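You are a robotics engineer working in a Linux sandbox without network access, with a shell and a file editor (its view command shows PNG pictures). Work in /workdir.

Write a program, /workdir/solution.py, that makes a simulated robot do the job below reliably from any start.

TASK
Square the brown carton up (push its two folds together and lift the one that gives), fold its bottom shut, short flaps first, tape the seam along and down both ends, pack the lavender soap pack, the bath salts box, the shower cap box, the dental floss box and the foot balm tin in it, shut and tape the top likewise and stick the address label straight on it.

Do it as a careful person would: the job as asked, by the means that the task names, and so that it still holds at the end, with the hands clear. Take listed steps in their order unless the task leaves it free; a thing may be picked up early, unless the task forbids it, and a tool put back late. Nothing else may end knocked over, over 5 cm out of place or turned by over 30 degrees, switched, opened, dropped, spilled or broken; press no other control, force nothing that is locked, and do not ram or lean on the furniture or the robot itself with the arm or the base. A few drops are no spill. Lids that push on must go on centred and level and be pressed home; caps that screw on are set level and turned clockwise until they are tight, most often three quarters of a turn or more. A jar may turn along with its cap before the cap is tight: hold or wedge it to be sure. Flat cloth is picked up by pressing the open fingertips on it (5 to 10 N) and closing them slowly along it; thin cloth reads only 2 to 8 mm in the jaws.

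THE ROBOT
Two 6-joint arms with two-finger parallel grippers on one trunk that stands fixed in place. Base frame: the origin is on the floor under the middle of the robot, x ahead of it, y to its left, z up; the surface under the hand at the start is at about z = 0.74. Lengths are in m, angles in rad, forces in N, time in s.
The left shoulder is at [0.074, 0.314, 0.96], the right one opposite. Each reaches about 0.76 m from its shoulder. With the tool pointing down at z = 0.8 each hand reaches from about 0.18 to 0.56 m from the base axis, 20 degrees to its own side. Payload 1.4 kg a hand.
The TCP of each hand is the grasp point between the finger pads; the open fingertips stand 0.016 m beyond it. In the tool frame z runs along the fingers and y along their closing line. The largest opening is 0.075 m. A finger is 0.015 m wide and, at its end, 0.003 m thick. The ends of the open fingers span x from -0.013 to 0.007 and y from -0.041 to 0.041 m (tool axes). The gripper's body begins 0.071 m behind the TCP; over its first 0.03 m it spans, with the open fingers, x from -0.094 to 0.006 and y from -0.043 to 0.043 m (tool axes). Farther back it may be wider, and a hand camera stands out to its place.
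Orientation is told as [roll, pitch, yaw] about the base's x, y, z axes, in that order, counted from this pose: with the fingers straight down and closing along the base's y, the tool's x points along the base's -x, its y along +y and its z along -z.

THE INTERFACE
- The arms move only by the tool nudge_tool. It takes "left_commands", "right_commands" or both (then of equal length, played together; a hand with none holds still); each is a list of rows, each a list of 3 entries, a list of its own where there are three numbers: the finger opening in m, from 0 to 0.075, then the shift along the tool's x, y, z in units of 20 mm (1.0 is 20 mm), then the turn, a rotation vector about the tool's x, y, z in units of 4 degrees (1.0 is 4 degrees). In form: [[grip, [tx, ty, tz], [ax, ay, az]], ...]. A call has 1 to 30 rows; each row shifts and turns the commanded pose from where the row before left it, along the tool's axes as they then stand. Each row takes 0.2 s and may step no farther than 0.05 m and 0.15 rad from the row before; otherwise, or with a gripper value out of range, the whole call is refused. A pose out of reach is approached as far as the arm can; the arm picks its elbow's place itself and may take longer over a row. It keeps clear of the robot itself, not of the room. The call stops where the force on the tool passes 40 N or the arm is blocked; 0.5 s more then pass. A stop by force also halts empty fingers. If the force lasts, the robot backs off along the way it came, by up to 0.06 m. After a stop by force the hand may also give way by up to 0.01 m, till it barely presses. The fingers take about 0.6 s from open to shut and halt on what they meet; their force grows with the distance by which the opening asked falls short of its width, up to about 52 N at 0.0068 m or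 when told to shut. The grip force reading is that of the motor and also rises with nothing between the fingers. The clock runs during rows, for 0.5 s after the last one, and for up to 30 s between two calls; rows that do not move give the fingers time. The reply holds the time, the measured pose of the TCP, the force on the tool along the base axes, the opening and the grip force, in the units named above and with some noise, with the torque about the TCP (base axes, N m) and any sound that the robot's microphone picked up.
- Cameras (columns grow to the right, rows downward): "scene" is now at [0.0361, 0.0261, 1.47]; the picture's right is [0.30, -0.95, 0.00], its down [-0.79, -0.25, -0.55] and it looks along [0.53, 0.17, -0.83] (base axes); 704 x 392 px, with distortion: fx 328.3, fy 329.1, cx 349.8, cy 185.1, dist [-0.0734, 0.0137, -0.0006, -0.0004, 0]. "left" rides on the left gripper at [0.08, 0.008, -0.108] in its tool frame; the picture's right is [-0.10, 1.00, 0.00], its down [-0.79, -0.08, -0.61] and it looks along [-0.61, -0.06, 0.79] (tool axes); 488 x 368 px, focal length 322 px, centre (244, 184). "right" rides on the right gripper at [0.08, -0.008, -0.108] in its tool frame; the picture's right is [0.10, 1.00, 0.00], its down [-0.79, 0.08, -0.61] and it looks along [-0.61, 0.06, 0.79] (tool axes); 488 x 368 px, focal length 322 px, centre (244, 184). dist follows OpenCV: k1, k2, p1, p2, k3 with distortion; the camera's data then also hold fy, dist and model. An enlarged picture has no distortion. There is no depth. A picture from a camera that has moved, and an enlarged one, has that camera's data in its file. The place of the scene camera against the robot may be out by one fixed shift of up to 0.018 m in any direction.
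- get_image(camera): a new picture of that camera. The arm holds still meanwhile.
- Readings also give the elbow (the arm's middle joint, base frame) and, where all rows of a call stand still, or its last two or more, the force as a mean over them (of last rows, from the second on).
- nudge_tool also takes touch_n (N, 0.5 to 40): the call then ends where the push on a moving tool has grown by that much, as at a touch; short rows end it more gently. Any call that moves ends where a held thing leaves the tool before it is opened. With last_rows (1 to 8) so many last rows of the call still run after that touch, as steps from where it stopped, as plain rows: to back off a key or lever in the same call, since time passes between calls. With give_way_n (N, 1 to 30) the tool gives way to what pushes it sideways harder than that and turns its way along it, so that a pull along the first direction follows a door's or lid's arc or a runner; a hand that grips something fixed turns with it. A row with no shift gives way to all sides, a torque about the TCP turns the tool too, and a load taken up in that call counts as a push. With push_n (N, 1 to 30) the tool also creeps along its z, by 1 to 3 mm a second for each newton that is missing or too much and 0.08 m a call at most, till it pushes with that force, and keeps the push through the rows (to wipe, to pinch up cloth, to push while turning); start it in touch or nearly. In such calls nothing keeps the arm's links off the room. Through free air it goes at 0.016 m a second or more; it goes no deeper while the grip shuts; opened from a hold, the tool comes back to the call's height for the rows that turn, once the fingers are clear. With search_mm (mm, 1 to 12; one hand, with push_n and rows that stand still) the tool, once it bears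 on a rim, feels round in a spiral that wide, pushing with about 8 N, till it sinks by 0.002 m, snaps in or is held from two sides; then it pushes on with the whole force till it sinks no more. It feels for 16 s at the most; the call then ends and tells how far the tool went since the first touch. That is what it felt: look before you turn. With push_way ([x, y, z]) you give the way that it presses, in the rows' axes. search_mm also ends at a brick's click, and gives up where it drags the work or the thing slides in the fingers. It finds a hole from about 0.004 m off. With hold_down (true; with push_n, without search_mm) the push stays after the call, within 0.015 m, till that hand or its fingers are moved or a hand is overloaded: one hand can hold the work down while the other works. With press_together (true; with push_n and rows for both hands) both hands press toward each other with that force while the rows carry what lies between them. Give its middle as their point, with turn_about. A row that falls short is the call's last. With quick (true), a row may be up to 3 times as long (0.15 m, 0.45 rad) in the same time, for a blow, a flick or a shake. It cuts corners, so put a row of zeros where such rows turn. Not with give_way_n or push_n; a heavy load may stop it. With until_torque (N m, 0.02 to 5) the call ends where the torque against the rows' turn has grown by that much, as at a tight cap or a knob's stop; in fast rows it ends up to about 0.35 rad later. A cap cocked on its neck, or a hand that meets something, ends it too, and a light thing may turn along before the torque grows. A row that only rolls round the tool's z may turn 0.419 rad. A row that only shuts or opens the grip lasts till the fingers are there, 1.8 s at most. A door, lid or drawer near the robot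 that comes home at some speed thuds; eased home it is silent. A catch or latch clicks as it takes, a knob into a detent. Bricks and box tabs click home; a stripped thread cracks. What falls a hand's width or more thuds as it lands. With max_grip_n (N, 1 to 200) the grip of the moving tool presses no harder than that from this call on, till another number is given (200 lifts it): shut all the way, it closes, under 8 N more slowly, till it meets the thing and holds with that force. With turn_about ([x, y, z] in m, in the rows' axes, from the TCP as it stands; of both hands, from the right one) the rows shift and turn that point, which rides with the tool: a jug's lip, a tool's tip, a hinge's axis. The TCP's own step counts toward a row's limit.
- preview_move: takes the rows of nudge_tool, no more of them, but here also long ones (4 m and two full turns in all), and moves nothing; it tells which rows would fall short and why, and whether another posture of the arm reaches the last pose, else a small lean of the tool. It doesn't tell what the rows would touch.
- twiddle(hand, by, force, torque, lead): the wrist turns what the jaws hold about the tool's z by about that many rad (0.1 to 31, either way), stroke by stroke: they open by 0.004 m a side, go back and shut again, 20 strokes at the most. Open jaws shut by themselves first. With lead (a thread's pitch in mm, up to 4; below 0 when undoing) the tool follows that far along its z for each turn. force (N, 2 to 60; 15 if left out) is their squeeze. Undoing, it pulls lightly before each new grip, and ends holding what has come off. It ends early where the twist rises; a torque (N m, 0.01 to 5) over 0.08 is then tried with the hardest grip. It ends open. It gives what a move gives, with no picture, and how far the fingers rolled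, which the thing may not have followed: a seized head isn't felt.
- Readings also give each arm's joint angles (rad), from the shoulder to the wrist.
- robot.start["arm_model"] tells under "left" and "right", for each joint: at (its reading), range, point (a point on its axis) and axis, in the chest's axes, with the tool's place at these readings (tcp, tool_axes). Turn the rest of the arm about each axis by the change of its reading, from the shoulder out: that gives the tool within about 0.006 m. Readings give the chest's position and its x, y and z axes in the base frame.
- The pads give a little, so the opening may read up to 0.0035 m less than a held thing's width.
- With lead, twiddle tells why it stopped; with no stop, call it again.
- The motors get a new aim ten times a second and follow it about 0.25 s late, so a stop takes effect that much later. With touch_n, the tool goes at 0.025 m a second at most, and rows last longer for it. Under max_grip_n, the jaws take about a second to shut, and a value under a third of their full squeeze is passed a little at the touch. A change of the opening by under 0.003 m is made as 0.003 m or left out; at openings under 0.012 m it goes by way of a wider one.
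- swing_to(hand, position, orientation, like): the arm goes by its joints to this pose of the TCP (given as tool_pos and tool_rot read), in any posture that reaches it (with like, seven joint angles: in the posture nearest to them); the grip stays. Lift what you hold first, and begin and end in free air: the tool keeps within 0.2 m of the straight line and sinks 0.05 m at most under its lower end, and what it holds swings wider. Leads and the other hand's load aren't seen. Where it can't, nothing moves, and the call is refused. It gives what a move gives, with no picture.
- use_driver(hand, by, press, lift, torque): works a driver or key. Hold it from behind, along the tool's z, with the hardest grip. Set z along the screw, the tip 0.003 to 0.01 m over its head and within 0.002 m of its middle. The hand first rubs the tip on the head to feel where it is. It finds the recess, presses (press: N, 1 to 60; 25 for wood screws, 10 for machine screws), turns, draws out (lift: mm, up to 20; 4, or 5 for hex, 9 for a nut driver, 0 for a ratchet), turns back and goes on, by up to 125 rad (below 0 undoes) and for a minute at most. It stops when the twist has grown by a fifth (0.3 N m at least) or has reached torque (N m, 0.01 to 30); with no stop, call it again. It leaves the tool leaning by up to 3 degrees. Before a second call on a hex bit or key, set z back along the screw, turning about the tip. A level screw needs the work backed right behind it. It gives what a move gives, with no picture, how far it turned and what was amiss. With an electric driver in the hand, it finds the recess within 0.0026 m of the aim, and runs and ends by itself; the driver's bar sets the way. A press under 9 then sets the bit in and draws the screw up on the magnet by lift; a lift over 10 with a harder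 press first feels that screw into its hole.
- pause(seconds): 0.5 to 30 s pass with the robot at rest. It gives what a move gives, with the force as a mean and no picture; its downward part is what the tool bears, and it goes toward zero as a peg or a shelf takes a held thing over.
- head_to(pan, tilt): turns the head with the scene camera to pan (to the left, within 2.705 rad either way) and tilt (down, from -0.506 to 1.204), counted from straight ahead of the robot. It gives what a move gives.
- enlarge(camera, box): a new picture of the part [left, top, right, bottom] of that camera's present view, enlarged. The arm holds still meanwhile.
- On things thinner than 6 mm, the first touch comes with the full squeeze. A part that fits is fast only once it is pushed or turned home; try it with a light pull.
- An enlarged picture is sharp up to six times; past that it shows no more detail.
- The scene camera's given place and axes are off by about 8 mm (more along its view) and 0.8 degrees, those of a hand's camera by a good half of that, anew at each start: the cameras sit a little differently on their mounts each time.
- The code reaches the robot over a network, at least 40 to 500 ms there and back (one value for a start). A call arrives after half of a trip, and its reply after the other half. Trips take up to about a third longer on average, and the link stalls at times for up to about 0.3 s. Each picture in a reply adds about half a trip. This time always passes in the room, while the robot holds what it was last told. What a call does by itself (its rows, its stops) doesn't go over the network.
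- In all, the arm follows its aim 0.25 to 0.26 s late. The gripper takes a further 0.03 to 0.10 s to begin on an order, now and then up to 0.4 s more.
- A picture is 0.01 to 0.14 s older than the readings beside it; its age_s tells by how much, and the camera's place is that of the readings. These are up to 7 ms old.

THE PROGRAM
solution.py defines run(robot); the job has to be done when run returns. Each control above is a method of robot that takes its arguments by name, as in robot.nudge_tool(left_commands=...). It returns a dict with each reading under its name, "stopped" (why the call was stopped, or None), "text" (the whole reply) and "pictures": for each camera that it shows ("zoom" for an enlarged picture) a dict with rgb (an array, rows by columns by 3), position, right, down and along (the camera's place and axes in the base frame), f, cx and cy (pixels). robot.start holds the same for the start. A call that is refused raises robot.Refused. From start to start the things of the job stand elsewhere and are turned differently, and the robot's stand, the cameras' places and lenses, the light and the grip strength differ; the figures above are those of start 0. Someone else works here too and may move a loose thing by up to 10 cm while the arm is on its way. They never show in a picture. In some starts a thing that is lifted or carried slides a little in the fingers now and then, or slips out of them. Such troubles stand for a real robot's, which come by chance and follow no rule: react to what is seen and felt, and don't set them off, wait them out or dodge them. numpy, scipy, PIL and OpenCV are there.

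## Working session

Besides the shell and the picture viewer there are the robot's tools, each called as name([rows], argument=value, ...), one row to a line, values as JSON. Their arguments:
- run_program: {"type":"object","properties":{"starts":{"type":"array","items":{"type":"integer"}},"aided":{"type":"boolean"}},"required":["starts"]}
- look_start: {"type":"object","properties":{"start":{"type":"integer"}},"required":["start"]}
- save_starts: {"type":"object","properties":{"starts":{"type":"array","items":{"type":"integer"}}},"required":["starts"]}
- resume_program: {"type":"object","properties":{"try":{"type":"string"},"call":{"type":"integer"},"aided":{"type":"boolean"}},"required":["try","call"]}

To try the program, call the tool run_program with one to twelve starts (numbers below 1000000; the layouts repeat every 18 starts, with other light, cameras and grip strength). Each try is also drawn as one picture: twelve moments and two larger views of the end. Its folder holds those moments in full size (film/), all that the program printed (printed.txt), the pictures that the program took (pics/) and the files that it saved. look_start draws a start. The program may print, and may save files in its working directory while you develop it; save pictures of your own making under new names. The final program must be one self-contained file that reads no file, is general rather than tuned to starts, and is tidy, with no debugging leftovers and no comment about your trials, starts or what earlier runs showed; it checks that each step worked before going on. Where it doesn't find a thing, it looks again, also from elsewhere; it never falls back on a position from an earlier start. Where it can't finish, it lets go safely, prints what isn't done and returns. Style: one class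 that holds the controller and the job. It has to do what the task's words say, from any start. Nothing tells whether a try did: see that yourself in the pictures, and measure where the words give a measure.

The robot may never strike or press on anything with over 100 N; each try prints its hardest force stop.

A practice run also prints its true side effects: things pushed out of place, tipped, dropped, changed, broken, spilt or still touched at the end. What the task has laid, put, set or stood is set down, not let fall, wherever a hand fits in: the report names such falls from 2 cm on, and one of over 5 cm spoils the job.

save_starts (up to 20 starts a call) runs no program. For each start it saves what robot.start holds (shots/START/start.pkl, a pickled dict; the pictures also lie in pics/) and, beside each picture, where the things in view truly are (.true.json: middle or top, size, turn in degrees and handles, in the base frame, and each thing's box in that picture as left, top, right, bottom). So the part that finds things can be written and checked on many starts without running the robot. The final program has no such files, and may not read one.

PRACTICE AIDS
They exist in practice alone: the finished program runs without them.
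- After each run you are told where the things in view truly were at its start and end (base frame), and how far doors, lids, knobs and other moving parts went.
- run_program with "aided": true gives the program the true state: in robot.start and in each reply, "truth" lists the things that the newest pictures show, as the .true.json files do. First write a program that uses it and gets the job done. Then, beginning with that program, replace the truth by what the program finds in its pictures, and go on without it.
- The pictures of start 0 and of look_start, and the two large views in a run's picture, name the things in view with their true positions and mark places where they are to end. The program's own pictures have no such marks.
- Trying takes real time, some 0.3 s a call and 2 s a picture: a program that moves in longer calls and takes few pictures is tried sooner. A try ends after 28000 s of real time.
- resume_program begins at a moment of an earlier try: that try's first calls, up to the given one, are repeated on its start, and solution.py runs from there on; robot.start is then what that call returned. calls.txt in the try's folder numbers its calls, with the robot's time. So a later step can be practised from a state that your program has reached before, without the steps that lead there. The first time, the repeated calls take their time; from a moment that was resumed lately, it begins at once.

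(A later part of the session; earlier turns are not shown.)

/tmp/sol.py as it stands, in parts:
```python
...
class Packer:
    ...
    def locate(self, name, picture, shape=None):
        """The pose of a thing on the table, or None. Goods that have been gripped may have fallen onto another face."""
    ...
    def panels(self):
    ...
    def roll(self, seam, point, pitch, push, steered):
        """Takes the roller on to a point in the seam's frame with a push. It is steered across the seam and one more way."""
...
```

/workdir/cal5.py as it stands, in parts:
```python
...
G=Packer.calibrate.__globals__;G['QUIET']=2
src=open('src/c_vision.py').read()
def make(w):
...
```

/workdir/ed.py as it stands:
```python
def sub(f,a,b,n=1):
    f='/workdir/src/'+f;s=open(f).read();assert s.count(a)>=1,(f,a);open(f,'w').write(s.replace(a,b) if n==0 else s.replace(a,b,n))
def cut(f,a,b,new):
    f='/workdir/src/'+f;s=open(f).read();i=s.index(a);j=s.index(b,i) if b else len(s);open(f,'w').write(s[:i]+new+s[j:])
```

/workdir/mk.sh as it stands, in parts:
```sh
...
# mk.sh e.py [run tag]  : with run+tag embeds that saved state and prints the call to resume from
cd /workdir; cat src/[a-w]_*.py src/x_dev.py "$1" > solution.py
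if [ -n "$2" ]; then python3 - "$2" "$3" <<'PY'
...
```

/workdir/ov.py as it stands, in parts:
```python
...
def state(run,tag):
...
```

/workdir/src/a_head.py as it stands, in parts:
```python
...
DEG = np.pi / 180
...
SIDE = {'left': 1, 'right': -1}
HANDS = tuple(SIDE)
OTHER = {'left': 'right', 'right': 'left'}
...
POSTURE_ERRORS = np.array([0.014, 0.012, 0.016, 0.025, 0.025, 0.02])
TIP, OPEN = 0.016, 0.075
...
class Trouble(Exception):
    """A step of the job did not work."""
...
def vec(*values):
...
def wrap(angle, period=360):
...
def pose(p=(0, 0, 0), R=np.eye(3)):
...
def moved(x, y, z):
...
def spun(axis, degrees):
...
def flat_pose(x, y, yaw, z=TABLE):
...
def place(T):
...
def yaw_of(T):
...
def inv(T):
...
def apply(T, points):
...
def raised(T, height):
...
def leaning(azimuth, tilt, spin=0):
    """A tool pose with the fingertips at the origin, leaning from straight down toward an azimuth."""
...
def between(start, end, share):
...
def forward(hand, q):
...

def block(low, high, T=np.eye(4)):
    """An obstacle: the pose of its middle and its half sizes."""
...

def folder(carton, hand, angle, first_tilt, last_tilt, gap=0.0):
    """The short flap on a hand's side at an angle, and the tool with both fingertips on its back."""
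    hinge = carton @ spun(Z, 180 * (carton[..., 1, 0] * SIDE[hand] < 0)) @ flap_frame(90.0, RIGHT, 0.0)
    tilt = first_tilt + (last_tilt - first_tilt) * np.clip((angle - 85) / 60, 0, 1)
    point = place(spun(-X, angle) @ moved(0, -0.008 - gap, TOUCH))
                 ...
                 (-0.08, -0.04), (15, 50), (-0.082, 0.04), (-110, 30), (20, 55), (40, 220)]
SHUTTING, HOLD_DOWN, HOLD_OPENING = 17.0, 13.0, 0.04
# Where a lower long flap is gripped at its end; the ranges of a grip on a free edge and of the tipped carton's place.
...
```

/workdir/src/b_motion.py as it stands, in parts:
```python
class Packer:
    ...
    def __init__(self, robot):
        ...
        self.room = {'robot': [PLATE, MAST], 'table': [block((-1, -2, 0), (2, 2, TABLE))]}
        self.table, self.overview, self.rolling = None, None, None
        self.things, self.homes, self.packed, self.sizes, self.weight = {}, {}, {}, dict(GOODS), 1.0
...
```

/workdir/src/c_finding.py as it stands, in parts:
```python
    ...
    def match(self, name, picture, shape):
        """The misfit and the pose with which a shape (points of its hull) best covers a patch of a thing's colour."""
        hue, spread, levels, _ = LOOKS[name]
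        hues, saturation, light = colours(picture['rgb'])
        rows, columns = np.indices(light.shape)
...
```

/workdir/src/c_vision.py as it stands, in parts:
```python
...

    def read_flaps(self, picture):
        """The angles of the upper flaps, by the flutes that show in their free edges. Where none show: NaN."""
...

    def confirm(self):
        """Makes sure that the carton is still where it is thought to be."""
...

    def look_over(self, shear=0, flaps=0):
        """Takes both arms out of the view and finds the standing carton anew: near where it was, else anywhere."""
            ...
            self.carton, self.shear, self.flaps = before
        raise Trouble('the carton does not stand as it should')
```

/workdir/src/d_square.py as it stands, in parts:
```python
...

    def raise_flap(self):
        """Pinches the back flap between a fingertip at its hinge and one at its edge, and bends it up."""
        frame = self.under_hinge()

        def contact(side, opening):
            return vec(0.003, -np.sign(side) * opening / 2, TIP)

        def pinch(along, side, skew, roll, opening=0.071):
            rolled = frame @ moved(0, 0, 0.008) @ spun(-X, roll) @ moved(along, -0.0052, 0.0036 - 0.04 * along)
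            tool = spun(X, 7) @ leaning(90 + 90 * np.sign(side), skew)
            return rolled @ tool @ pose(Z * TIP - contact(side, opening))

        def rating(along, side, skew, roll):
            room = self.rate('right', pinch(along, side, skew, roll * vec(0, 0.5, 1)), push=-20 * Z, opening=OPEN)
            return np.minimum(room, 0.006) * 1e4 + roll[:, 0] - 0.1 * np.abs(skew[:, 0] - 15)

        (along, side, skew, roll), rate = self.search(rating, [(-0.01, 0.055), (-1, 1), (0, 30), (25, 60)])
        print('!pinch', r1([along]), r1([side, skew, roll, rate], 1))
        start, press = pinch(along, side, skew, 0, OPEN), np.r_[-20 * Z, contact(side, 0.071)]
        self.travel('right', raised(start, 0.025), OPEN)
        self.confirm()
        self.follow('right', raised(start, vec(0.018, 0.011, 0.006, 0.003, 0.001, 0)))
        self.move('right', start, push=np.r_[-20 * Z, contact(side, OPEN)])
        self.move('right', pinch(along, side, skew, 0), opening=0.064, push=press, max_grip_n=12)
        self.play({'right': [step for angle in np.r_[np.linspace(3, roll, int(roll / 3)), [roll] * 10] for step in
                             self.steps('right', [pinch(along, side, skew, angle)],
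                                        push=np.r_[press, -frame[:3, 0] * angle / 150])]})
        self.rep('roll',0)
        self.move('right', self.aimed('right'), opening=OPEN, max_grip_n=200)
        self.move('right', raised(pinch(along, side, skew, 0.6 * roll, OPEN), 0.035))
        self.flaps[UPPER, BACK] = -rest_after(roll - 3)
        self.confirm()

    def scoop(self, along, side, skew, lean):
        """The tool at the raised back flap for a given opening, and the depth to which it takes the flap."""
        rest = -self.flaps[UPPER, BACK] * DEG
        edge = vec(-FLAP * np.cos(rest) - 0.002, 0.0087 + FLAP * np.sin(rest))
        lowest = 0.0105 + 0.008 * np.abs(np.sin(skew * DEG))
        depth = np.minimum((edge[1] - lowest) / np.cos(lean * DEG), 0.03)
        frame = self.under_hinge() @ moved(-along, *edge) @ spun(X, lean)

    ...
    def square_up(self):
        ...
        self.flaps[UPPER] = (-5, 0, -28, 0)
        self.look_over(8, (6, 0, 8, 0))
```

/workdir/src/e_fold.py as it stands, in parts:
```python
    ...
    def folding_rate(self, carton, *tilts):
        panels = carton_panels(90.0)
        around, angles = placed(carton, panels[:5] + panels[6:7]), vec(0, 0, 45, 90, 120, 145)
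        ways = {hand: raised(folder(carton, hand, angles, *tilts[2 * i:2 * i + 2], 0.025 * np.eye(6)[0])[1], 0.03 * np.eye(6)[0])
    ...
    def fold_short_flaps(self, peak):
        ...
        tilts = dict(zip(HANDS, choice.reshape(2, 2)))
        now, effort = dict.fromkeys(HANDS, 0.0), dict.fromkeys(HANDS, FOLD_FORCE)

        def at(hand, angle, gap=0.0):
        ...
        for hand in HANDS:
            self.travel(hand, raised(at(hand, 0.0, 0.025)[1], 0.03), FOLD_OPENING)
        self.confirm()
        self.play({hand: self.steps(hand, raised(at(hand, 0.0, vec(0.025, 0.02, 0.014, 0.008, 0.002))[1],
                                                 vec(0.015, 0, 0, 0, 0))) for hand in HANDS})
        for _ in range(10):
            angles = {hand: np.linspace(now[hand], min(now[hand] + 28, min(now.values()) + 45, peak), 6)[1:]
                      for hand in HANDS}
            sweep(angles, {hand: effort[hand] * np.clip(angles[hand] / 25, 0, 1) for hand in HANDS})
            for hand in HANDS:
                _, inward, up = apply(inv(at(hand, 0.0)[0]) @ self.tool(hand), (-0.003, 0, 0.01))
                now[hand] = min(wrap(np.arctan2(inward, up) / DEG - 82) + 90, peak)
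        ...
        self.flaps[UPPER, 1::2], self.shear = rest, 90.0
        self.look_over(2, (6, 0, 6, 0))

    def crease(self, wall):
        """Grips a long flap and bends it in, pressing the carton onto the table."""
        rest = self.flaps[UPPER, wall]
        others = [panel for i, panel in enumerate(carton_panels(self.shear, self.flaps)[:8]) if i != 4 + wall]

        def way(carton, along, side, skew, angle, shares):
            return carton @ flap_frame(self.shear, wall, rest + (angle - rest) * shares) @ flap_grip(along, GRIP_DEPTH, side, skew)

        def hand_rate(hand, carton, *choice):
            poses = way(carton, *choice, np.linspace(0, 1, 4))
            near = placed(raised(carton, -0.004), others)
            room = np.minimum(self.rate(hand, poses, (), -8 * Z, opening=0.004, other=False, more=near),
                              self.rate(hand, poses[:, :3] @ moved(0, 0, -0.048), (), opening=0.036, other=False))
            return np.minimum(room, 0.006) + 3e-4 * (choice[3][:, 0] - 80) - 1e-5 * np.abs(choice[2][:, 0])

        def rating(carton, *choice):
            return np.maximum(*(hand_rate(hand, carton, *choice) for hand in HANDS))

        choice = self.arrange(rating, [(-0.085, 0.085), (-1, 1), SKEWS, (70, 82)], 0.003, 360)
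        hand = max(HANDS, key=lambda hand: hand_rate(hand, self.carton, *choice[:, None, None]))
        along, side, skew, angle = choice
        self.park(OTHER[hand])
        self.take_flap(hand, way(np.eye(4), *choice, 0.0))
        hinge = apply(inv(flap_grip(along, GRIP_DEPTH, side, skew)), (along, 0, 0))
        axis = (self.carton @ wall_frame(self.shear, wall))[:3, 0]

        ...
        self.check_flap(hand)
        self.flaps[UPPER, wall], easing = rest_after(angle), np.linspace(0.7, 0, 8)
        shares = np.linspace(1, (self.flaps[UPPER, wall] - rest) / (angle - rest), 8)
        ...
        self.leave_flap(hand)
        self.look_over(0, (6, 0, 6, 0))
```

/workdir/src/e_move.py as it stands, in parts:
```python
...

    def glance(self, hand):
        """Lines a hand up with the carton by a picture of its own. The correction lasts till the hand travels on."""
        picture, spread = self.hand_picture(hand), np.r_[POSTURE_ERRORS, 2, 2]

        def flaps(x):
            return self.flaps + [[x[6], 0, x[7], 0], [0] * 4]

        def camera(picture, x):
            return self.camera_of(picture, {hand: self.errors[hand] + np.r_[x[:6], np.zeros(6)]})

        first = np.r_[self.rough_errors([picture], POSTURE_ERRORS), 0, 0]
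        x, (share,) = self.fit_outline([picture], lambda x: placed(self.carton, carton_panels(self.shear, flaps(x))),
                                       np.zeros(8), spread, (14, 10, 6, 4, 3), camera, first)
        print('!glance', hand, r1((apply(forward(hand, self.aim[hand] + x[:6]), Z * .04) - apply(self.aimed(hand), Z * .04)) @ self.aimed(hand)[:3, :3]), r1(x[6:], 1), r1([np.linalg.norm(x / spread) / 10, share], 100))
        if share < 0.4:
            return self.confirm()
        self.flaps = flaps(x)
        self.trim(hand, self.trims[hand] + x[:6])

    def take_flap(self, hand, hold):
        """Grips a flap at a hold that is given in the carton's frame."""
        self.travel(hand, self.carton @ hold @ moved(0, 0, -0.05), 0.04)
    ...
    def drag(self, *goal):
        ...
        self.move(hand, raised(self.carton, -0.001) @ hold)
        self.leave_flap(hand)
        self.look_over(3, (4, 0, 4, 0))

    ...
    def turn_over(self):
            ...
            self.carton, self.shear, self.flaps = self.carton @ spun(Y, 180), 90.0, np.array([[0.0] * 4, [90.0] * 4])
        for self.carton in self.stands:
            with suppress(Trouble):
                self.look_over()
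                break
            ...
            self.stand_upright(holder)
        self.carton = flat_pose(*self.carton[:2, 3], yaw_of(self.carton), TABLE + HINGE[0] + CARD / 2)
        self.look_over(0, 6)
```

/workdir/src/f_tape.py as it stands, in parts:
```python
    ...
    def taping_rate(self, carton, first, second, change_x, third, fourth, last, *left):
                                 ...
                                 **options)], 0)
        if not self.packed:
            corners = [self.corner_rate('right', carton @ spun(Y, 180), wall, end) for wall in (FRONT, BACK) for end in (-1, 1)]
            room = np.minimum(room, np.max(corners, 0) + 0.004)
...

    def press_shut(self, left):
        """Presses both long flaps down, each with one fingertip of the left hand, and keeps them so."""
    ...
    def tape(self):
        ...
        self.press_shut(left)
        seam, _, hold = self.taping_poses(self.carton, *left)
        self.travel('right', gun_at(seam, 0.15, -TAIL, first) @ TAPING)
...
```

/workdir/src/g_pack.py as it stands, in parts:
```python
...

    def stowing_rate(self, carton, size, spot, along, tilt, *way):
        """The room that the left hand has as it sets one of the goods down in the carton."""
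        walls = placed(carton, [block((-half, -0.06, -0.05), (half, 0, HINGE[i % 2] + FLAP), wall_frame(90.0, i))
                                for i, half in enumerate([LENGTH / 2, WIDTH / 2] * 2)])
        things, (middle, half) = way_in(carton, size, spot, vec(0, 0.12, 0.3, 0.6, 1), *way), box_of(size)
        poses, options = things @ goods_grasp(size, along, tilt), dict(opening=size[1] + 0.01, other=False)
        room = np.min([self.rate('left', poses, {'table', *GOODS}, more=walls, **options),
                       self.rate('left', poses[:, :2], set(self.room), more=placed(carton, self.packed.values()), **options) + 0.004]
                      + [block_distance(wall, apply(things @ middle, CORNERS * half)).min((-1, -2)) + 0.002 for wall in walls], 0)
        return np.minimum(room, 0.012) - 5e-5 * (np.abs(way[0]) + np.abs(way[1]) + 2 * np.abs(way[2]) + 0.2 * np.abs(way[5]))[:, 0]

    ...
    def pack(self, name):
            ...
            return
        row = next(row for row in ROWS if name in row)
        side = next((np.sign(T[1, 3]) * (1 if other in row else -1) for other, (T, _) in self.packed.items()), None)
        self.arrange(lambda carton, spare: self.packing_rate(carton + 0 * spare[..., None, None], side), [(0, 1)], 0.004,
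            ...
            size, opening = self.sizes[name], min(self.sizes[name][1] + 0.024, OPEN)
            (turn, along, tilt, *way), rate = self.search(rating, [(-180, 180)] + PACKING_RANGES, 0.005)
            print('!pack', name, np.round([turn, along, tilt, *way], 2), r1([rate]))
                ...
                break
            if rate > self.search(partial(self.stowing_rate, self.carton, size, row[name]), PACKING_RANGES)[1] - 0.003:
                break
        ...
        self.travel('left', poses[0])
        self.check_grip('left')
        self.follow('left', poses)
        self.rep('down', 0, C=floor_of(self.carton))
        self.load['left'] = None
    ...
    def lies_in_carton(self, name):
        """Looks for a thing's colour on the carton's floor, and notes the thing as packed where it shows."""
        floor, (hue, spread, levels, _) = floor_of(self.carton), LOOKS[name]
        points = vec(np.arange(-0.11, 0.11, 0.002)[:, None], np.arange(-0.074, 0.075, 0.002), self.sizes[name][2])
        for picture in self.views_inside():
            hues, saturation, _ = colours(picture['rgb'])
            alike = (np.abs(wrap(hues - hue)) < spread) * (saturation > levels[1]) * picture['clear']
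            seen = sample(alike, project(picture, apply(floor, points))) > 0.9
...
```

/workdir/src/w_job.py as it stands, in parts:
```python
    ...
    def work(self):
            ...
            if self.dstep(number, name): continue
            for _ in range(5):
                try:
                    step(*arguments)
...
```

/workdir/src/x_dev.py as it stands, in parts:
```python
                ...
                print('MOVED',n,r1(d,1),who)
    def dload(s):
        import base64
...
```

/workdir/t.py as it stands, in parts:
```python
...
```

View /workdir/v/a.png

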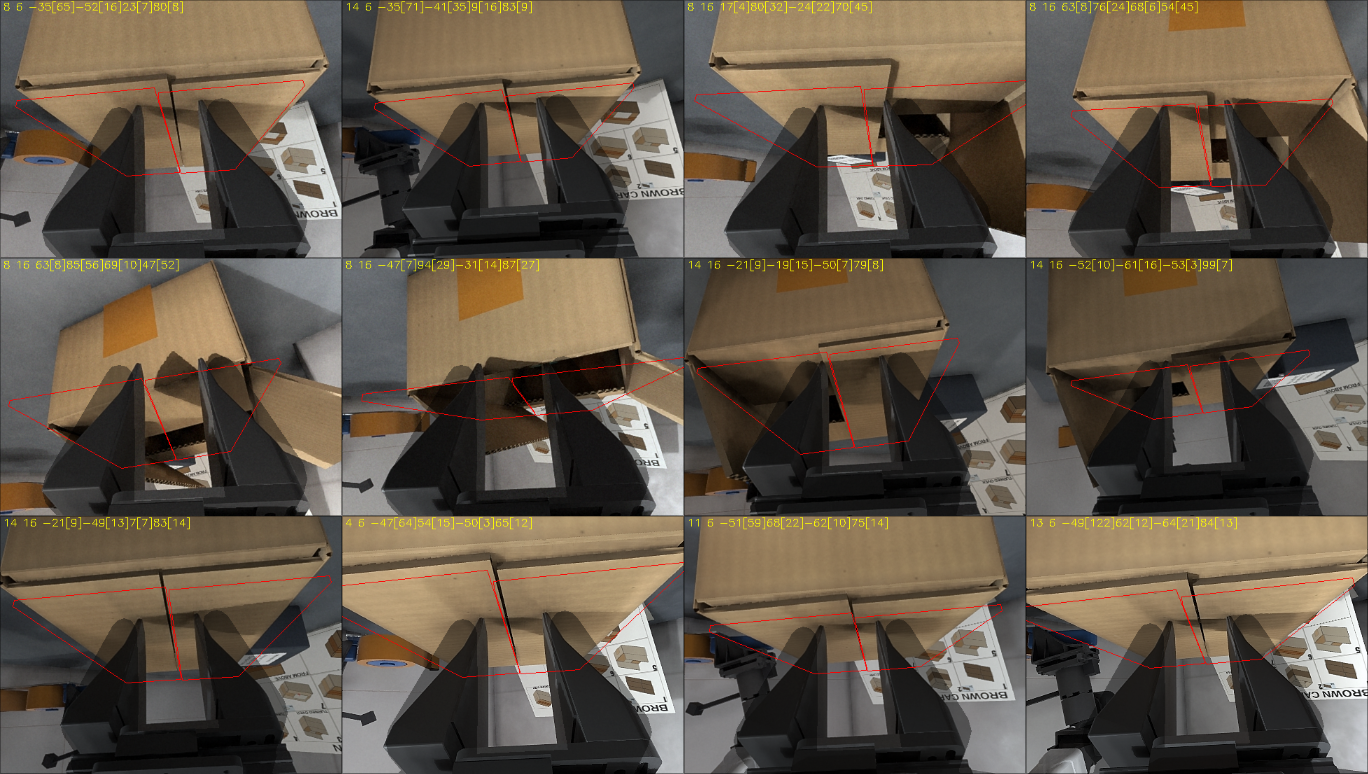

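```bash
cd /workdir && python3 - <<'E'
from ed import *
sub('f_tape.py','''    def press_shut(self, left):''','''    def flap_left_open(self):
        """Tells whether the left hand's camera sees card where a long flap would be if it stood upright."""
        picture = self.hand_picture('left')
        beside = picture['clear'] * (cv2.dilate(silhouette(picture, self.panels()), np.ones((31, 31))) == 0)
        areas = [beside * (silhouette(picture, [flap]) > 0) for flap in placed(self.carton, carton_panels(90.0)[4:8:2])]
        print('!open', [(int(area.sum()), round(100 * (picture['card'] * area).sum() / (area.sum() + 500))) for area in areas])
        return any((picture['card'] * area).sum() > 0.3 * (area.sum() + 500) for area in areas)

    def press_shut(self, left):''')
E
sed -i 's/    q=pic(s,f);.*/    q=pic(s,f);s.flaps[0]=90;s.hand_picture=lambda h:q;tt.LOG.clear();a=s.flap_left_open();builtins.print(g["run"][9:],g["step"],int(a),tt.LOG[-1][6:-1].replace(" ",""),end=" | ");continue/; /^T.sort/d' fa3.py; python3 fa3.py
```

```text
2 6 0 [(11190,0),(11601,2)] | 2 16 0 [(16722,3),(14290,11)] | 2 16 0 [(11700,18),(14211,11)] | 2 16 0 [(14373,15),(14177,9)] | 4 6 0 [(14014,6),(14228,3)] | 4 16 0 [(12640,0),(14934,5)] | 5 6 0 [(9066,7),(10801,0)] | 5 16 0 [(10987,2),(10708,16)] | 7 6 0 [(17881,20),(16314,15)] | 7 16 0 [(16814,9),(15242,2)] | 8 6 0 [(12403,8),(13274,6)] | 8 16 1 [(15036,9),(10903,78)] | 8 16 1 [(8495,4),(10453,87)] | 8 16 1 [(8188,7),(9135,55)] | 8 16 0 [(8928,7),(11085,18)] | 11 6 0 [(15125,5),(10515,1)] | 12 6 0 [(11961,0),(10372,0)] | 13 6 0 [(15768,9),(16462,0)] | 13 16 0 [(15767,8),(14342,13)] | 14 6 0 [(10521,16),(10264,0)] | 14 16 1 [(9885,7),(14311,34)] | 14 16 1 [(6598,12),(5852,48)] | 14 16 0 [(15254,13),(17528,9)] | 
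```

```bash
cd /workdir && python3 - <<'E'
from ed import *
cut('c_vision.py','    def read_flaps(self, picture):','    def confirm(self):','''    def read_flaps(self, picture, leeway=180):
        """Corrects the upper flaps' angles by the flutes that show in their free edges. Tells of which flaps they show."""
        light, shown = np.where(picture['clear'] > 0, np.log(picture['rgb'].mean(2) + 8), np.nan), np.zeros(4, bool)
        brown = cv2.dilate(picture['card'], np.ones((5, 5)))
        for wall, expected in enumerate(self.flaps[UPPER]):
            trials, half = np.arange(-70, (70, 100)[wall % 2]), (LENGTH, WIDTH)[wall % 2] / 2 - 0.012
            points = apply(self.carton @ flap_frame(self.shear, wall, trials), vec(np.arange(-half, half, 0.001), 0, FLAP))
            edge, card = (sample(image, project(picture, points), np.nan) for image in (light, brown))
            ripple = np.abs(edge[:, :-8] + edge[:, 8:] - 2 * edge[:, 4:-4]) * card[:, 4:-4]
            away = np.abs(trials - expected)
            ripple = np.nanmedian(np.pad(ripple, ((0, 0), (0, 15))), 1) * (away < leeway) / (1 + away / 200)
            shown[wall] = ripple.max() > 0.36
            self.flaps[UPPER, wall] = trials[ripple.argmax()] if shown[wall] else expected
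            print('!ripple' * (wall == 0), f'{trials[ripple.argmax()]}({ripple.max() * 100:.0f})', end='\\n' * (wall == 3))
        return shown

''')
cut('c_vision.py','    def look_over(self, shear=0, flaps=0):','        raise Trouble(\'the carton does not stand as it should\')','''    def look_over(self, shear=0, flaps=4):
        """Takes both arms out of the view and finds the standing carton anew: near where it was, else anywhere."""
        self.park(*HANDS)
        before, foot = (self.carton, self.shear, self.flaps), flat_pose(*self.carton[:2, 3], 0)
        shape, spread = apply(inv(foot), corners_of(self.panels())), flaps * (self.flaps < 75) * [[1], [0]]
        for attempt in range(3):
            picture = self.scene_picture(place(self.carton), 0.24 + 0.06 * attempt)
            T = self.locate('carton', picture, shape) if attempt else foot
            if T is not None:
                self.carton = flat_pose(*T[:2, 3], wrap(yaw_of(T), 180)) @ inv(foot) @ self.carton
                self.survey([picture], (0.012, 0.012, 0), (0, 0, 5), shear, spread, (30, 20, 12, 6, 3, 3))
                share, = self.survey([picture], (0.012, 0.012, 0), (0, 0, 5), shear / 2,
                                     np.where([self.read_flaps(picture), [False] * 4], 1.5, spread), (12, 6, 3, 3))
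                self.read_flaps(picture)
                self.rep('seen',0)
                if share > 0.7:
                    return
            print('?look again', self.misfit)
            self.carton, self.shear, self.flaps = before
''')
sub('d_square.py','self.look_over(8, (6, 0, 8, 0))','self.look_over(8, (3, 2, 8, 2))')
sub('e_move.py','self.look_over(3, (4, 0, 4, 0))','self.look_over(3)')
cut('e_move.py','    def glance(self, hand):','    def take_flap(self, hand, hold):','''    def glance(self, hand):
        """Lines a hand up with the carton by a picture of its own. The correction lasts till the hand travels on."""
        picture, spread = self.hand_picture(hand), np.r_[POSTURE_ERRORS, np.where(self.flaps[UPPER] < 75, 2, 0.01)]

        def flaps(x):
            return self.flaps + [x[6:], [0] * 4]

        def camera(picture, x):
            return self.camera_of(picture, {hand: self.errors[hand] + np.r_[x[:6], np.zeros(6)]})

        first = np.r_[self.rough_errors([picture], POSTURE_ERRORS), np.zeros(4)]
        x, (share,) = self.fit_outline([picture], lambda x: placed(self.carton, carton_panels(self.shear, flaps(x))),
                                       np.zeros(10), spread, (14, 10, 6, 4, 3), camera, first)
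        print('!glance', hand, r1((apply(forward(hand, self.aim[hand] + x[:6]), Z * .04) - apply(self.aimed(hand), Z * .04)) @ self.aimed(hand)[:3, :3]), r1(x[6:], 1), r1([np.linalg.norm(x / spread) / 10, share], 100))
        if share < 0.4:
            return self.confirm()
        self.flaps = flaps(x)
        self.read_flaps({**picture, 'pose': camera(picture, x)}, 12)
        self.trim(hand, self.trims[hand] + x[:6])

''')
sub('e_move.py','''        for self.carton in self.stands:
            with suppress(Trouble):
                self.look_over()''','''        for self.carton in self.stands:
            with suppress(Trouble):
                self.look_over(0, 2)''')
# short flaps
sub('e_fold.py','''        now, effort = dict.fromkeys(HANDS, 0.0), dict.fromkeys(HANDS, FOLD_FORCE)
''','''        first = dict(zip(HANDS, self.flaps[UPPER, 1::2][::int(np.sign(self.carton[1, 0]))]))
        now, effort = dict(first), dict.fromkeys(HANDS, FOLD_FORCE)
''')
sub('e_fold.py','self.travel(hand, raised(at(hand, 0.0, 0.025)[1], 0.03), FOLD_OPENING)','self.travel(hand, raised(at(hand, first[hand], 0.025)[1], 0.03), FOLD_OPENING)')
sub('e_fold.py','raised(at(hand, 0.0, vec(0.025, 0.02, 0.014, 0.008, 0.002))[1],','raised(at(hand, first[hand], vec(0.025, 0.02, 0.014, 0.008, 0.002))[1],')
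sub('e_fold.py','''np.linspace(now[hand], min(now[hand] + 28, min(now.values()) + 45, peak), 6)[1:]
                      for hand in HANDS}''','''np.linspace(angle, min(angle + 28, max(min(now.values()) + 45, first[hand]), peak), 6)[1:]
                      for hand, angle in now.items()}''')
sub('e_fold.py','np.clip(angles[hand] / 25, 0, 1)','np.clip((angles[hand] - first[hand]) / 25, 0, 1)')
sub('e_fold.py','''        self.look_over(2, (6, 0, 6, 0))
''','''        self.look_over(2, 6)
        if self.flaps[UPPER, 1::2].min() < 70:
            raise Trouble('the short flaps do not stay down')
''')
cut('e_fold.py','    def crease(self, wall):','        hinge = apply(inv(flap_grip(along','''    def crease(self, wall):
        """Grips a long flap near a corner and bends it in, pressing the carton onto the table."""
        def grip(end, side, lean):
            return flap_grip(np.sign(end) * 0.088, GRIP_DEPTH, side, np.sign(end * side) * lean)

        def way(carton, end, side, lean, angle, shares):
            rest = self.flaps[UPPER, wall]
            return carton @ flap_frame(self.shear, wall, rest + (angle - rest) * shares) @ grip(end, side, lean)

        def hand_rate(hand, carton, *choice):
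            panels, poses = carton_panels(self.shear, self.flaps), way(carton, *choice, np.linspace(0, 1, 7))
            opposite, half = panels[6 - wall]
            near = placed(raised(carton, -0.004), panels[:4] + panels[5:8:2]) + [(carton @ opposite, half + 0.005)]
            room = np.minimum(self.rate(hand, poses, (), -8 * Z, opening=0.004, other=False, more=near),
                              self.rate(hand, poses[:, :5:2] @ moved(0, 0, -0.048), (), opening=0.036, other=False))
            return np.minimum(room, 0.006) + 3e-4 * (choice[3][:, 0] - 80) - 1e-5 * np.abs(choice[2][:, 0] - 40)

        def rating(carton, *choice):
            return np.maximum(*(hand_rate(hand, carton, *choice) for hand in HANDS))

        choice = self.arrange(rating, [(-1, 1), (-1, 1), (0, 76), (72, 82)], 0.003, 360)
        hand = max(HANDS, key=lambda hand: hand_rate(hand, self.carton, *choice[:, None, None]))
        self.park(OTHER[hand])
        self.take_flap(hand, way(np.eye(4), *choice, 0.0))
''')
cut('e_fold.py','        hinge = apply(inv(flap_grip(along','        axis = (self.carton','''        hinge = apply(inv(grip(*choice[:3])), (np.sign(choice[0]) * 0.088, 0, 0))
''')
cut('e_fold.py','        self.flaps[UPPER, wall], easing =','        self.leave_flap(hand)','''        self.rep('peak',0)
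        self.flaps[UPPER, wall], easing = rest_after(choice[3]), np.linspace(0.7, 0, 8)
        self.follow(hand, way(self.carton, *choice, np.linspace(1, 0, 8)), push=pushes(8 * easing, 0.4 * easing))
''')
sub('e_fold.py','self.look_over(0, (6, 0, 6, 0))','self.look_over(0, 6)')
E
grep -n "def cut" -A8 ed.py; tail -22 src/e_fold.py
```

```text
3:def cut(f,a,b,new):
4-    f='/workdir/src/'+f;s=open(f).read();i=s.index(a);j=s.index(b,i) if b else len(s);open(f,'w').write(s[:i]+new+s[j:])
        def rating(carton, *choice):
            return np.maximum(*(hand_rate(hand, carton, *choice) for hand in HANDS))

        choice = self.arrange(rating, [(-1, 1), (-1, 1), (0, 76), (72, 82)], 0.003, 360)
        hand = max(HANDS, key=lambda hand: hand_rate(hand, self.carton, *choice[:, None, None]))
        self.park(OTHER[hand])
        self.take_flap(hand, way(np.eye(4), *choice, 0.0))
        hinge = apply(inv(grip(*choice[:3])), (np.sign(choice[0]) * 0.088, 0, 0))
        axis = (self.carton @ wall_frame(self.shear, wall))[:3, 0]

        def pushes(presses, torques):
            return np.array([np.r_[-press * Z, hinge, -torque * axis] for press, torque in zip(presses, torques)])

        shares = np.linspace(0, 1, 16)
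        self.follow(hand, way(self.carton, *choice, shares), push=pushes([8] * 16, np.minimum(2 * shares, 0.4)))
        self.robot.pause(seconds=6)
        self.check_flap(hand)
        self.rep('peak',0)
        self.flaps[UPPER, wall], easing = rest_after(choice[3]), np.linspace(0.7, 0, 8)
        self.follow(hand, way(self.carton, *choice, np.linspace(1, 0, 8)), push=pushes(8 * easing, 0.4 * easing))
        self.leave_flap(hand)
        self.look_over(0, 6)
```

```bash
cd /workdir && python3 - <<'E'
from ed import *
cut('f_tape.py','    def press_shut(self, left):','        seam, _, hold = self.taping_poses(self.carton, *left)','''    def press_shut(self, left):
        """Presses both long flaps down, each with one fingertip of the left hand, and keeps them so."""
        for _ in range(3):
            self.travel('left', raised(self.taping_poses(self.carton, *left)[1], 0.08), OPEN)
            self.glance('left')
            press, rest = self.taping_poses(self.carton, *left)[1], self.flaps[UPPER, ::2].copy()
            if rest.min() < LEAST_CREASE:
                break
            hover = pose(0.048 * Z - self.carton[:3, 1] * FLAP / 2 * np.diff(np.sin(rest * DEG))) @ press
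            self.move('left', hover, 0.01)
            self.play({'left': [self.steps('left', [between(hover, press, k)], OPEN - 0.041 * k,
                                           -Z * min(SHUTTING, 2 + 26 * k))[0] for k in np.linspace(0, 1, 14)]})
            self.flaps[UPPER, ::2] = 90
            share, = self.survey([self.scene_picture(place(self.carton), 0.22)], (0.008, 0.008, 0), (0, 0, 3))
            self.rep('shut',0)
            shut = share > 0.7 and self.state['left_grip_width'] < 0.0365 and (rest.min() > 48 or not self.flap_left_open())
            self.flaps[UPPER, ::2] = rest.clip(52)
            if shut:
                return
            print('?press', share)
            self.follow('left', raised(self.aimed('left'), np.linspace(0, 0.09, 12)))
            self.look_over(0, 8)
        raise Trouble('the long flaps do not go down together')

    def tape(self):
        """Shuts the long flaps and runs one strip of tape up the one end, along the seam and down the other."""
        for wall in (FRONT, BACK):
            if self.flaps[UPPER, wall] < LEAST_CREASE + 2:
                self.crease(wall)
        first, second, change_x, third, fourth, last, *left = self.arrange(self.taping_rate, TAPING_RANGES, 0.005)
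        self.park('left')
        self.take('right', 'gun', TAPING, 0.06)
        self.press_shut(left)
''')
sub('f_tape.py','> 0.3 * (area.sum() + 500) for','> 0.27 * (area.sum() + 500) for')
sub('a_head.py','SHUTTING, HOLD_DOWN, HOLD_OPENING = 17.0, 13.0, 0.04','SHUTTING, HOLD_DOWN, HOLD_OPENING, LEAST_CREASE = 17.0, 13.0, 0.04, 33')
sub('f_tape.py','''        if not self.packed:
            corners =''','''        pushes = roller_push(seam, vec(0, -6, -3, 0, 0, 0, 0, -2, 6, 6), vec(0, 0, -6, -6, -6, -6, -6, -6, -2, 0))
        room = np.min([room, commanded_gap(press, -SHUTTING * Z, gun[:, :5], pushes[..., :5, :]) - 0.018,
                       commanded_gap(hold, -HOLD_DOWN * Z, gun[:, 4:], pushes[..., 4:, :]) - 0.018], 0)
        if not self.packed:
            corners =''')
sub('a_head.py','''def block(low, high, T=np.eye(4)):''','''def commanded_gap(left, left_push, right, right_push):
    """The least gap between the arms as they are commanded in order to push. The robot refuses to let it close."""
    balls = []
    for hand, poses, push in (('left', left, left_push), ('right', right, right_push)):
        q = inverse(hand, poses)[0]
        balls += arm_balls(hand, q + bend_for(hand, q, push), 0.03)
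    return ball_gap(*balls).min(-1)


def block(low, high, T=np.eye(4)):''')
# packing
cut('g_pack.py','    def stowing_rate(self','        poses, options = things @','''    def stowing_rate(self, carton, size, spot, along, tilt, *way):
        """The room that the left hand has as it sets one of the goods down in the carton."""
        walls = []
        for wall, half in enumerate([LENGTH / 2, WIDTH / 2] * 2):
            flap = flap_frame(90.0, wall, max(self.flaps[UPPER, wall], 0))
            walls += placed(carton, [block((-half, -0.06, -0.05), (half, 0, HINGE[wall % 2]), wall_frame(90.0, wall)),
                                     block((-half, -0.06, 0), (half, CARD / 2, FLAP), flap)])
        things = way_in(carton, size, spot, vec(0, 0.1, 0.2, 0.32, 0.45, 0.6, 0.8, 1), *way)
        middle, half = box_of(size * (vec(0.8, 0.8, 1) if size[0] == size[1] else 1))
''')
sub('g_pack.py','''            (turn, along, tilt, *way), rate = self.search(rating, [(-180, 180)] + PACKING_RANGES, 0.005)''','''            ranges = PACKING_RANGES[:2] + [(-35, 35) if size[0] == size[1] else (-8, 8)] + PACKING_RANGES[3:]
            (turn, along, tilt, *way), rate = self.search(rating, [(-180, 180)] + ranges, 0.005)''')
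sub('g_pack.py','size, row[name]), PACKING_RANGES)[1]','size, row[name]), ranges)[1]')
cut('g_pack.py','''        self.check_grip('left')
        self.follow('left', poses)''','''        self.rep('down',''','''        self.rep('over', 0, C=floor_of(self.carton)); self.dheld(name)
        self.glance('left'); self.dheld(name)
        for first, last in ((0, 4), (4, 7), (7, 10), (10, 15)):
            self.check_grip('left')
            self.follow('left', poses[first:last])
            lag = np.linalg.norm(place(self.tool('left') - poses[last - 1]))
            print('!lag', r1(place(inv(floor_of(self.carton)) @ self.tool('left') - inv(floor_of(self.carton)) @ poses[last - 1])), end='')
            if lag > 0.012 * (1 + self.failures):
                self.follow('left', poses[last - 1::-1])
                raise Trouble(f'the hand catches on the carton with the {name}')
''')
sub('g_pack.py','''        self.park(*HANDS)
        yield self.scene_picture(place(self.carton), 0.18)''','''        self.look_over(0, 5)
        yield self.scene_picture(place(self.carton), 0.18)''')
sub('g_pack.py','''        floor, (hue, spread, levels, _) = floor_of(self.carton), LOOKS[name]
''','''        hue, spread, levels, _ = LOOKS[name]
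''')
sub('g_pack.py','''            hues, saturation, _ = colours(picture['rgb'])
''','''            floor, (hues, saturation, _) = floor_of(self.carton), colours(picture['rgb'])
''')
sub('w_job.py','''            for _ in range(5):
                try:''','''            for self.failures in range(5):
                try:''')
sub('b_motion.py','''self.table, self.overview, self.rolling = None, None, None''','''self.table, self.overview, self.rolling, self.failures = None, None, None, 0''')
sub('x_dev.py','''    def dload(s):''','''    def dheld(s,name):
        t,c=s.truth(name),s.truth('brown carton')
        if t and c:
            mine=s.tool('left')@inv(s.carried['left'][1])@moved(0,0,s.sizes[name][2]/2);front=s.carton@wall_frame(90.,0)@moved(0,-CARD/2,0)
            print('!held err',r1((np.array(t['centre'])-c['centre']-place(mine)+place(front))@floor_of(s.carton)[:3,:3]))
    def dload(s):''')
sub('e_move.py','''TABLE + HINGE[0] + CARD / 2)
        self.look_over(0, 6)''','''TABLE + HINGE[0] + CARD / 2)
        self.look_over(0, 5)''')
E
./mk.sh e.py; cat > pk1.py <<'E'
from ov import *
import builtins,t as tt;tt.QUIET=2
D=pickle.load(open('/tmp/fa.pkl','rb'))
for r,n,f,tr in D:
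    if n!=8 or r[9:] not in('0','4','8','13','14'): continue
    s=state(r,'s13' if 0 else 's9');s.packed={};out=[]
    for fl in ([0,0,0,0],[0,4,0,10],[0,10,0,4]):
        s.flaps[0]=fl;o=[]
        for row in ROWS:
          for name,spot in row.items():
            size=GOODS[name];rg=PACKING_RANGES[:2]+[(-35,35) if size[0]==size[1] else (-8,8)]+PACKING_RANGES[3:]
            o.append(s.search(partial(s.stowing_rate,s.carton,size,spot),rg)[1])
        out.append(r1(o))
    builtins.print(r,out,flush=True)
E
time python3 pk1.py
```

```text
098_start0 [[9, 10, 8, 8, 8], [3, 6, 2, 3, 8], [4, 6, 2, 3, 7]]
099_start13 [[7, 10, 7, 9, 8], [2, 7, 1, 4, 8], [2, 7, 1, 4, 7]]
099_start14 [[7, 10, 6, 9, 8], [3, 7, 1, 4, 7], [2, 7, 2, 4, 7]]
099_start4 [[9, 9, 9, 4, 8], [4, 4, 3, 2, 6], [6, 4, 4, 1, 6]]
099_start8 [[8, 11, 7, 9, 8], [2, 7, 1, 3, 7], [2, 7, 2, 4, 7]]
real	0m42.136s
user	0m41.783s
sys	0m0.039s
```

```bash
cd /workdir && sed -i 's/flap_frame(90.0, wall, max(self.flaps\[UPPER, wall\], 0))/flap_frame(90.0, wall, self.flaps[UPPER, wall])/' src/g_pack.py && cat > pk1.py <<'E'
from ov import *
import builtins,t as tt;tt.QUIET=2
for r in ('098_start0','099_start13','099_start8'):
    s=state(r,'s9');s.packed={}
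    for fl in ([0,4,0,10],[0,-12,0,-12],[0,-25,0,-25]):
        s.flaps[0]=fl;o=[]
        for row in ROWS:
          for name,spot in row.items():
            size=GOODS[name];rg=PACKING_RANGES[:2]+[(-35,35) if size[0]==size[1] else (-8,8)]+PACKING_RANGES[3:]
            c,rate=s.search(partial(s.stowing_rate,s.carton,size,spot),rg);w=c[2:];pen=5e-5*(abs(w[0])+abs(w[1])+2*abs(w[2])+.2*abs(w[5]))
            o.append(f'{(rate+pen)*1e3:.0f}:t{c[1]:.0f}l{w[1]:.0f}p{w[2]:.0f}')
        builtins.print(r,fl,*o,flush=True)
E
time python3 pk1.py
```

```text
098_start0 [0, 4, 0, 10] 4:t33l18p-6 9:t-13l17p7 4:t40l18p-8 5:t42l18p3 9:t-18l18p-8
098_start0 [0, -12, 0, -12] 12:t-11l18p-1 12:t37l17p-1 11:t38l18p-0 10:t36l18p8 10:t-2l18p1
098_start0 [0, -25, 0, -25] 12:t-8l18p0 12:t-8l16p0 11:t31l18p-7 10:t39l18p5 11:t1l18p-0
099_start13 [0, 4, 0, 10] 3:t31l18p-5 9:t-15l17p10 2:t36l18p-2 5:t42l16p3 9:t-18l18p-8
099_start13 [0, -12, 0, -12] 12:t-17l18p4 12:t22l15p-1 10:t31l18p-5 10:t42l18p1 9:t-0l18p0
099_start13 [0, -25, 0, -25] 12:t-9l18p1 12:t22l15p0 11:t28l18p-9 10:t42l18p1 9:t8l18p-0
099_start8 [0, 4, 0, 10] 2:t15l14p-0 9:t-15l17p9 2:t41l18p-0 5:t42l18p1 9:t-11l17p-2
099_start8 [0, -12, 0, -12] 11:t28l18p8 12:t-15l17p-0 10:t40l18p3 10:t42l18p1 10:t-5l18p-0
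099_start8 [0, -25, 0, -25] 12:t-7l18p0 12:t-8l17p-0 10:t28l18p-8 10:t42l18p1 11:t0l18p-0
real	0m27.120s
user	0m26.516s
sys	0m0.078s
```

```bash
cd /workdir && python3 - <<'E'
from ed import *
sub('a_head.py','''def folder(carton, hand, angle, first_tilt, last_tilt, gap=0.0):
    """The short flap on a hand's side at an angle, and the tool with both fingertips on its back."""
    hinge = carton @ spun(Z, 180 * (carton[..., 1, 0] * SIDE[hand] < 0)) @ flap_frame(90.0, RIGHT, 0.0)
    tilt =''','''def short_hinge(carton, hand):
    """The frame of the upright short flap on a hand's side."""
    return carton @ spun(Z, 180 * (carton[..., 1, 0] * SIDE[hand] < 0)) @ flap_frame(90.0, RIGHT, 0.0)


def folder(carton, hand, angle, first_tilt, last_tilt, gap=0.0):
    """The short flap on a hand's side at an angle, and the tool with both fingertips on its back."""
    hinge = short_hinge(carton, hand)
    tilt =''')
sub('e_fold.py','''placed(carton, panels[:5] + panels[6:7]), vec(0, 0, 45, 90, 120, 145)''','''placed(carton, panels[:5] + panels[6:7]), vec(first, first, 45, 90, 120, 145)''')
sub('e_fold.py','''        panels = carton_panels(90.0)
        around,''','''        panels, first = carton_panels(90.0), min(*self.flaps[UPPER, 1::2], 0)
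        around,''')
sub('e_fold.py',"apply(inv(at(hand, 0.0)[0]) @ self.tool(hand)","apply(inv(short_hinge(self.carton, hand)) @ self.tool(hand)")
sub('g_pack.py','''    def stowing_rate(self''','''    def spread_flaps(self):
        """Both hands reach into the carton and push its short flaps outward, out of the way of the packing."""
        first = self.flaps[UPPER, 1::2].max()
        start, end, height, angles = FLAP * np.sin(first * DEG) + 0.024, -0.03, 0.042, vec(first, first, -62)

        def ways(carton, inward, heights, *leans):
            return {hand: short_hinge(carton, hand) @ moved(0, inward, heights) @ leaning(*lean)
                    for hand, lean in zip(HANDS, (leans[:3], leans[3:]))}

        def rating(carton, *leans):
            poses = ways(carton, vec(start, start, end), vec(0.1, height, height), *leans)
            options = dict(ignore=(), opening=0, more=placed(carton, carton_panels(90.0, [[0, angles] * 2, [0] * 4])[4:8]))
            room = np.minimum(self.rate('left', poses['left'], other=inverse('right', poses['right'])[0], **options),
                              self.rate('right', poses['right'], other=False, **options))
            return np.minimum(room, 0.012) - 5e-5 * (leans[1] + leans[4])[:, 0]

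        leans = self.arrange(rating, [(-180, 180), (0, 35), (-180, 180)] * 2, 0.004)
        inward, heights = glide([(start, 0.1), (start, height), (end, height), (end, height), (start, height), (start, 0.1)],
                                (5, 10, 15, 6, 4))
        forces = np.r_[np.zeros(8), np.linspace(0, 3.6, 7), np.full(15, 3.6), np.linspace(2, 0, 3), np.zeros(7)]
        poses = ways(self.carton, inward, heights, *leans)
        for hand in HANDS:
            self.travel(hand, poses[hand][-1], 0)
        self.confirm()
        for part in (slice(0, 30), slice(30, 40)):
            self.play({hand: self.steps(hand, poses[hand][part], push=np.outer(forces[part], short_hinge(self.carton, hand)[:3, :3] @ vec(0, -0.9, -0.4))) for hand in HANDS})
            self.rep('spread', 0.2)
        self.flaps[UPPER, 1::2] = -15
        self.look_over(0, 8)

    def stowing_rate(self''')
sub('g_pack.py','''        row = next(row for row in ROWS if name in row)
''','''        if self.flaps[UPPER, 1::2].max() > -2:
            self.spread_flaps()
        row = next(row for row in ROWS if name in row)
''')
cut('d_square.py','    def raise_flap(self):','    def scoop(self','''    def raise_flap(self):
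        """Pinches the back flap between a fingertip at its hinge and one at its edge, and bends it up."""
        def contact(side, opening):
            return vec(0.003, -np.sign(side) * opening / 2, TIP)

        def pinch(along, side, skew, roll, opening=0.071):
            rolled = self.under_hinge() @ moved(0, 0, 0.008) @ spun(-X, roll) @ moved(along, -0.0052, 0.0036 - 0.04 * along)
            tool = spun(X, 7) @ leaning(90 + 90 * np.sign(side), skew)
            return rolled @ tool @ pose(Z * TIP - contact(side, opening))

        def rating(along, side, skew, roll):
            room = self.rate('right', pinch(along, side, skew, roll * vec(0, 0.5, 1)), push=-20 * Z, opening=OPEN)
            return np.minimum(room, 0.006) * 1e4 + roll[:, 0] - 0.1 * np.abs(skew[:, 0] - 15)

        (along, side, skew, roll), rate = self.search(rating, [(-0.01, 0.055), (-1, 1), (0, 30), (25, 60)])
        print('!pinch', r1([along]), r1([side, skew, roll, rate], 1))
        press = np.r_[-20 * Z, contact(side, 0.071)]
        self.travel('right', raised(pinch(along, side, skew, 0, OPEN), 0.025), OPEN)
        self.glance('right')
        for _ in range(5):
            start = pinch(along, side, skew, 0, OPEN)
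            self.follow('right', raised(start, vec(0.018, 0.011, 0.006, 0.003, 0.001, 0)), OPEN)
            self.move('right', start, push=np.r_[-20 * Z, contact(side, OPEN)])
            self.follow('right', [pinch(along, side, skew, 0)] * 3, 0.056, press, max_grip_n=12)
            width = self.state['right_grip_width']
            self.rep('pinch',0);self.hand_picture('right')
            if 0.0645 < width < 0.0735:
                break
            self.follow('right', raised(start, vec(0, 0, 0.01, 0.02)), OPEN)
            self.carton = pose((width - 0.069 if width > 0.059 else -0.009) * self.under_hinge()[:3, 1] * (-1 if width > 0.059 else 1)) @ self.carton
        self.play({'right': [step for angle in np.r_[np.linspace(3, roll, int(roll / 3)), [roll] * 10] for step in
                             self.steps('right', [pinch(along, side, skew, angle)],
                                        push=np.r_[press, -self.under_hinge()[:3, 0] * angle / 150])]})
        self.rep('roll',0)
        self.move('right', self.aimed('right'), opening=OPEN, max_grip_n=200)
        self.move('right', raised(pinch(along, side, skew, 0.6 * roll, OPEN), 0.035))
        self.flaps[UPPER, BACK] = -rest_after(roll - 3)
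        self.confirm()

''')
E
grep -n "width" runs/099_start{9,15,5,11}/log.txt | head -0; for i in 9 15 5 11 4; do echo == $i; grep -a '^!pinch\|^roll\|^up' runs/099_start$i/log.txt | sed -E 's/l\[[^ ]*//; s/C\[[^ ]*//' | head -6 | tr '\n' '|' | cut -c1-420; echo; done
```

```text
== 9
!pinch [-10] [1, 30, 58, 117]|roll  r[66,28,80]F[0,14,1]w63.0  |up  r[63,61,90]F[0,0,0]w74.9  |!pinch [-10] [0, 30, 56, 114]|roll  r[67,27,81]F[0,14,1]w63.0  |up  r[63,61,90]F[0,0,0]w74.9  |

== 15
!pinch [55] [1, 30, 56, 114]|roll  r[132,27,78]F[-1,15,-2]w62.2  |up  r[128,57,89]F[-1,-1,0]w75.0  |!pinch [55] [0, 30, 55, 114]|roll  r[131,27,79]F[-1,15,-2]w62.2  |up  r[124,57,86]F[-1,-1,0]w75.0  |

== 5
!pinch [-10] [1, 30, 49, 108]|roll  r[67,24,83]F[0,15,0]w63.4  |up  r[64,57,94]F[0,-1,0]w75.0  |!pinch [-10] [0, 25, 46, 105]|roll  r[65,24,79]F[0,15,-1]w70.4 BBF=-44.3  |up  r[61,55,89]F[0,-1,0]w75.0 BBF=-19.7  |

== 11
!pinch [55] [-1, 15, 47, 107]|roll  r[131,24,84]F[0,16,-2]w62.9  |up  r[134,55,86]F[0,0,0]w74.9  |!pinch [55] [-1, 15, 46, 106]|roll  r[132,29,82]F[0,19,-4]w65.8 BBF=-45.2  |up  r[135,53,84]F[0,-1,0]w74.9 BBF=-20  |

== 4
!pinch [-10] [1, 30, 51, 109]|roll  r[66,31,78]F[0,15,-1]w70.4 BBF=-50.1  |up  r[62,57,86]F[-1,-1,0]w75.1 BBF=-23.3  |
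```

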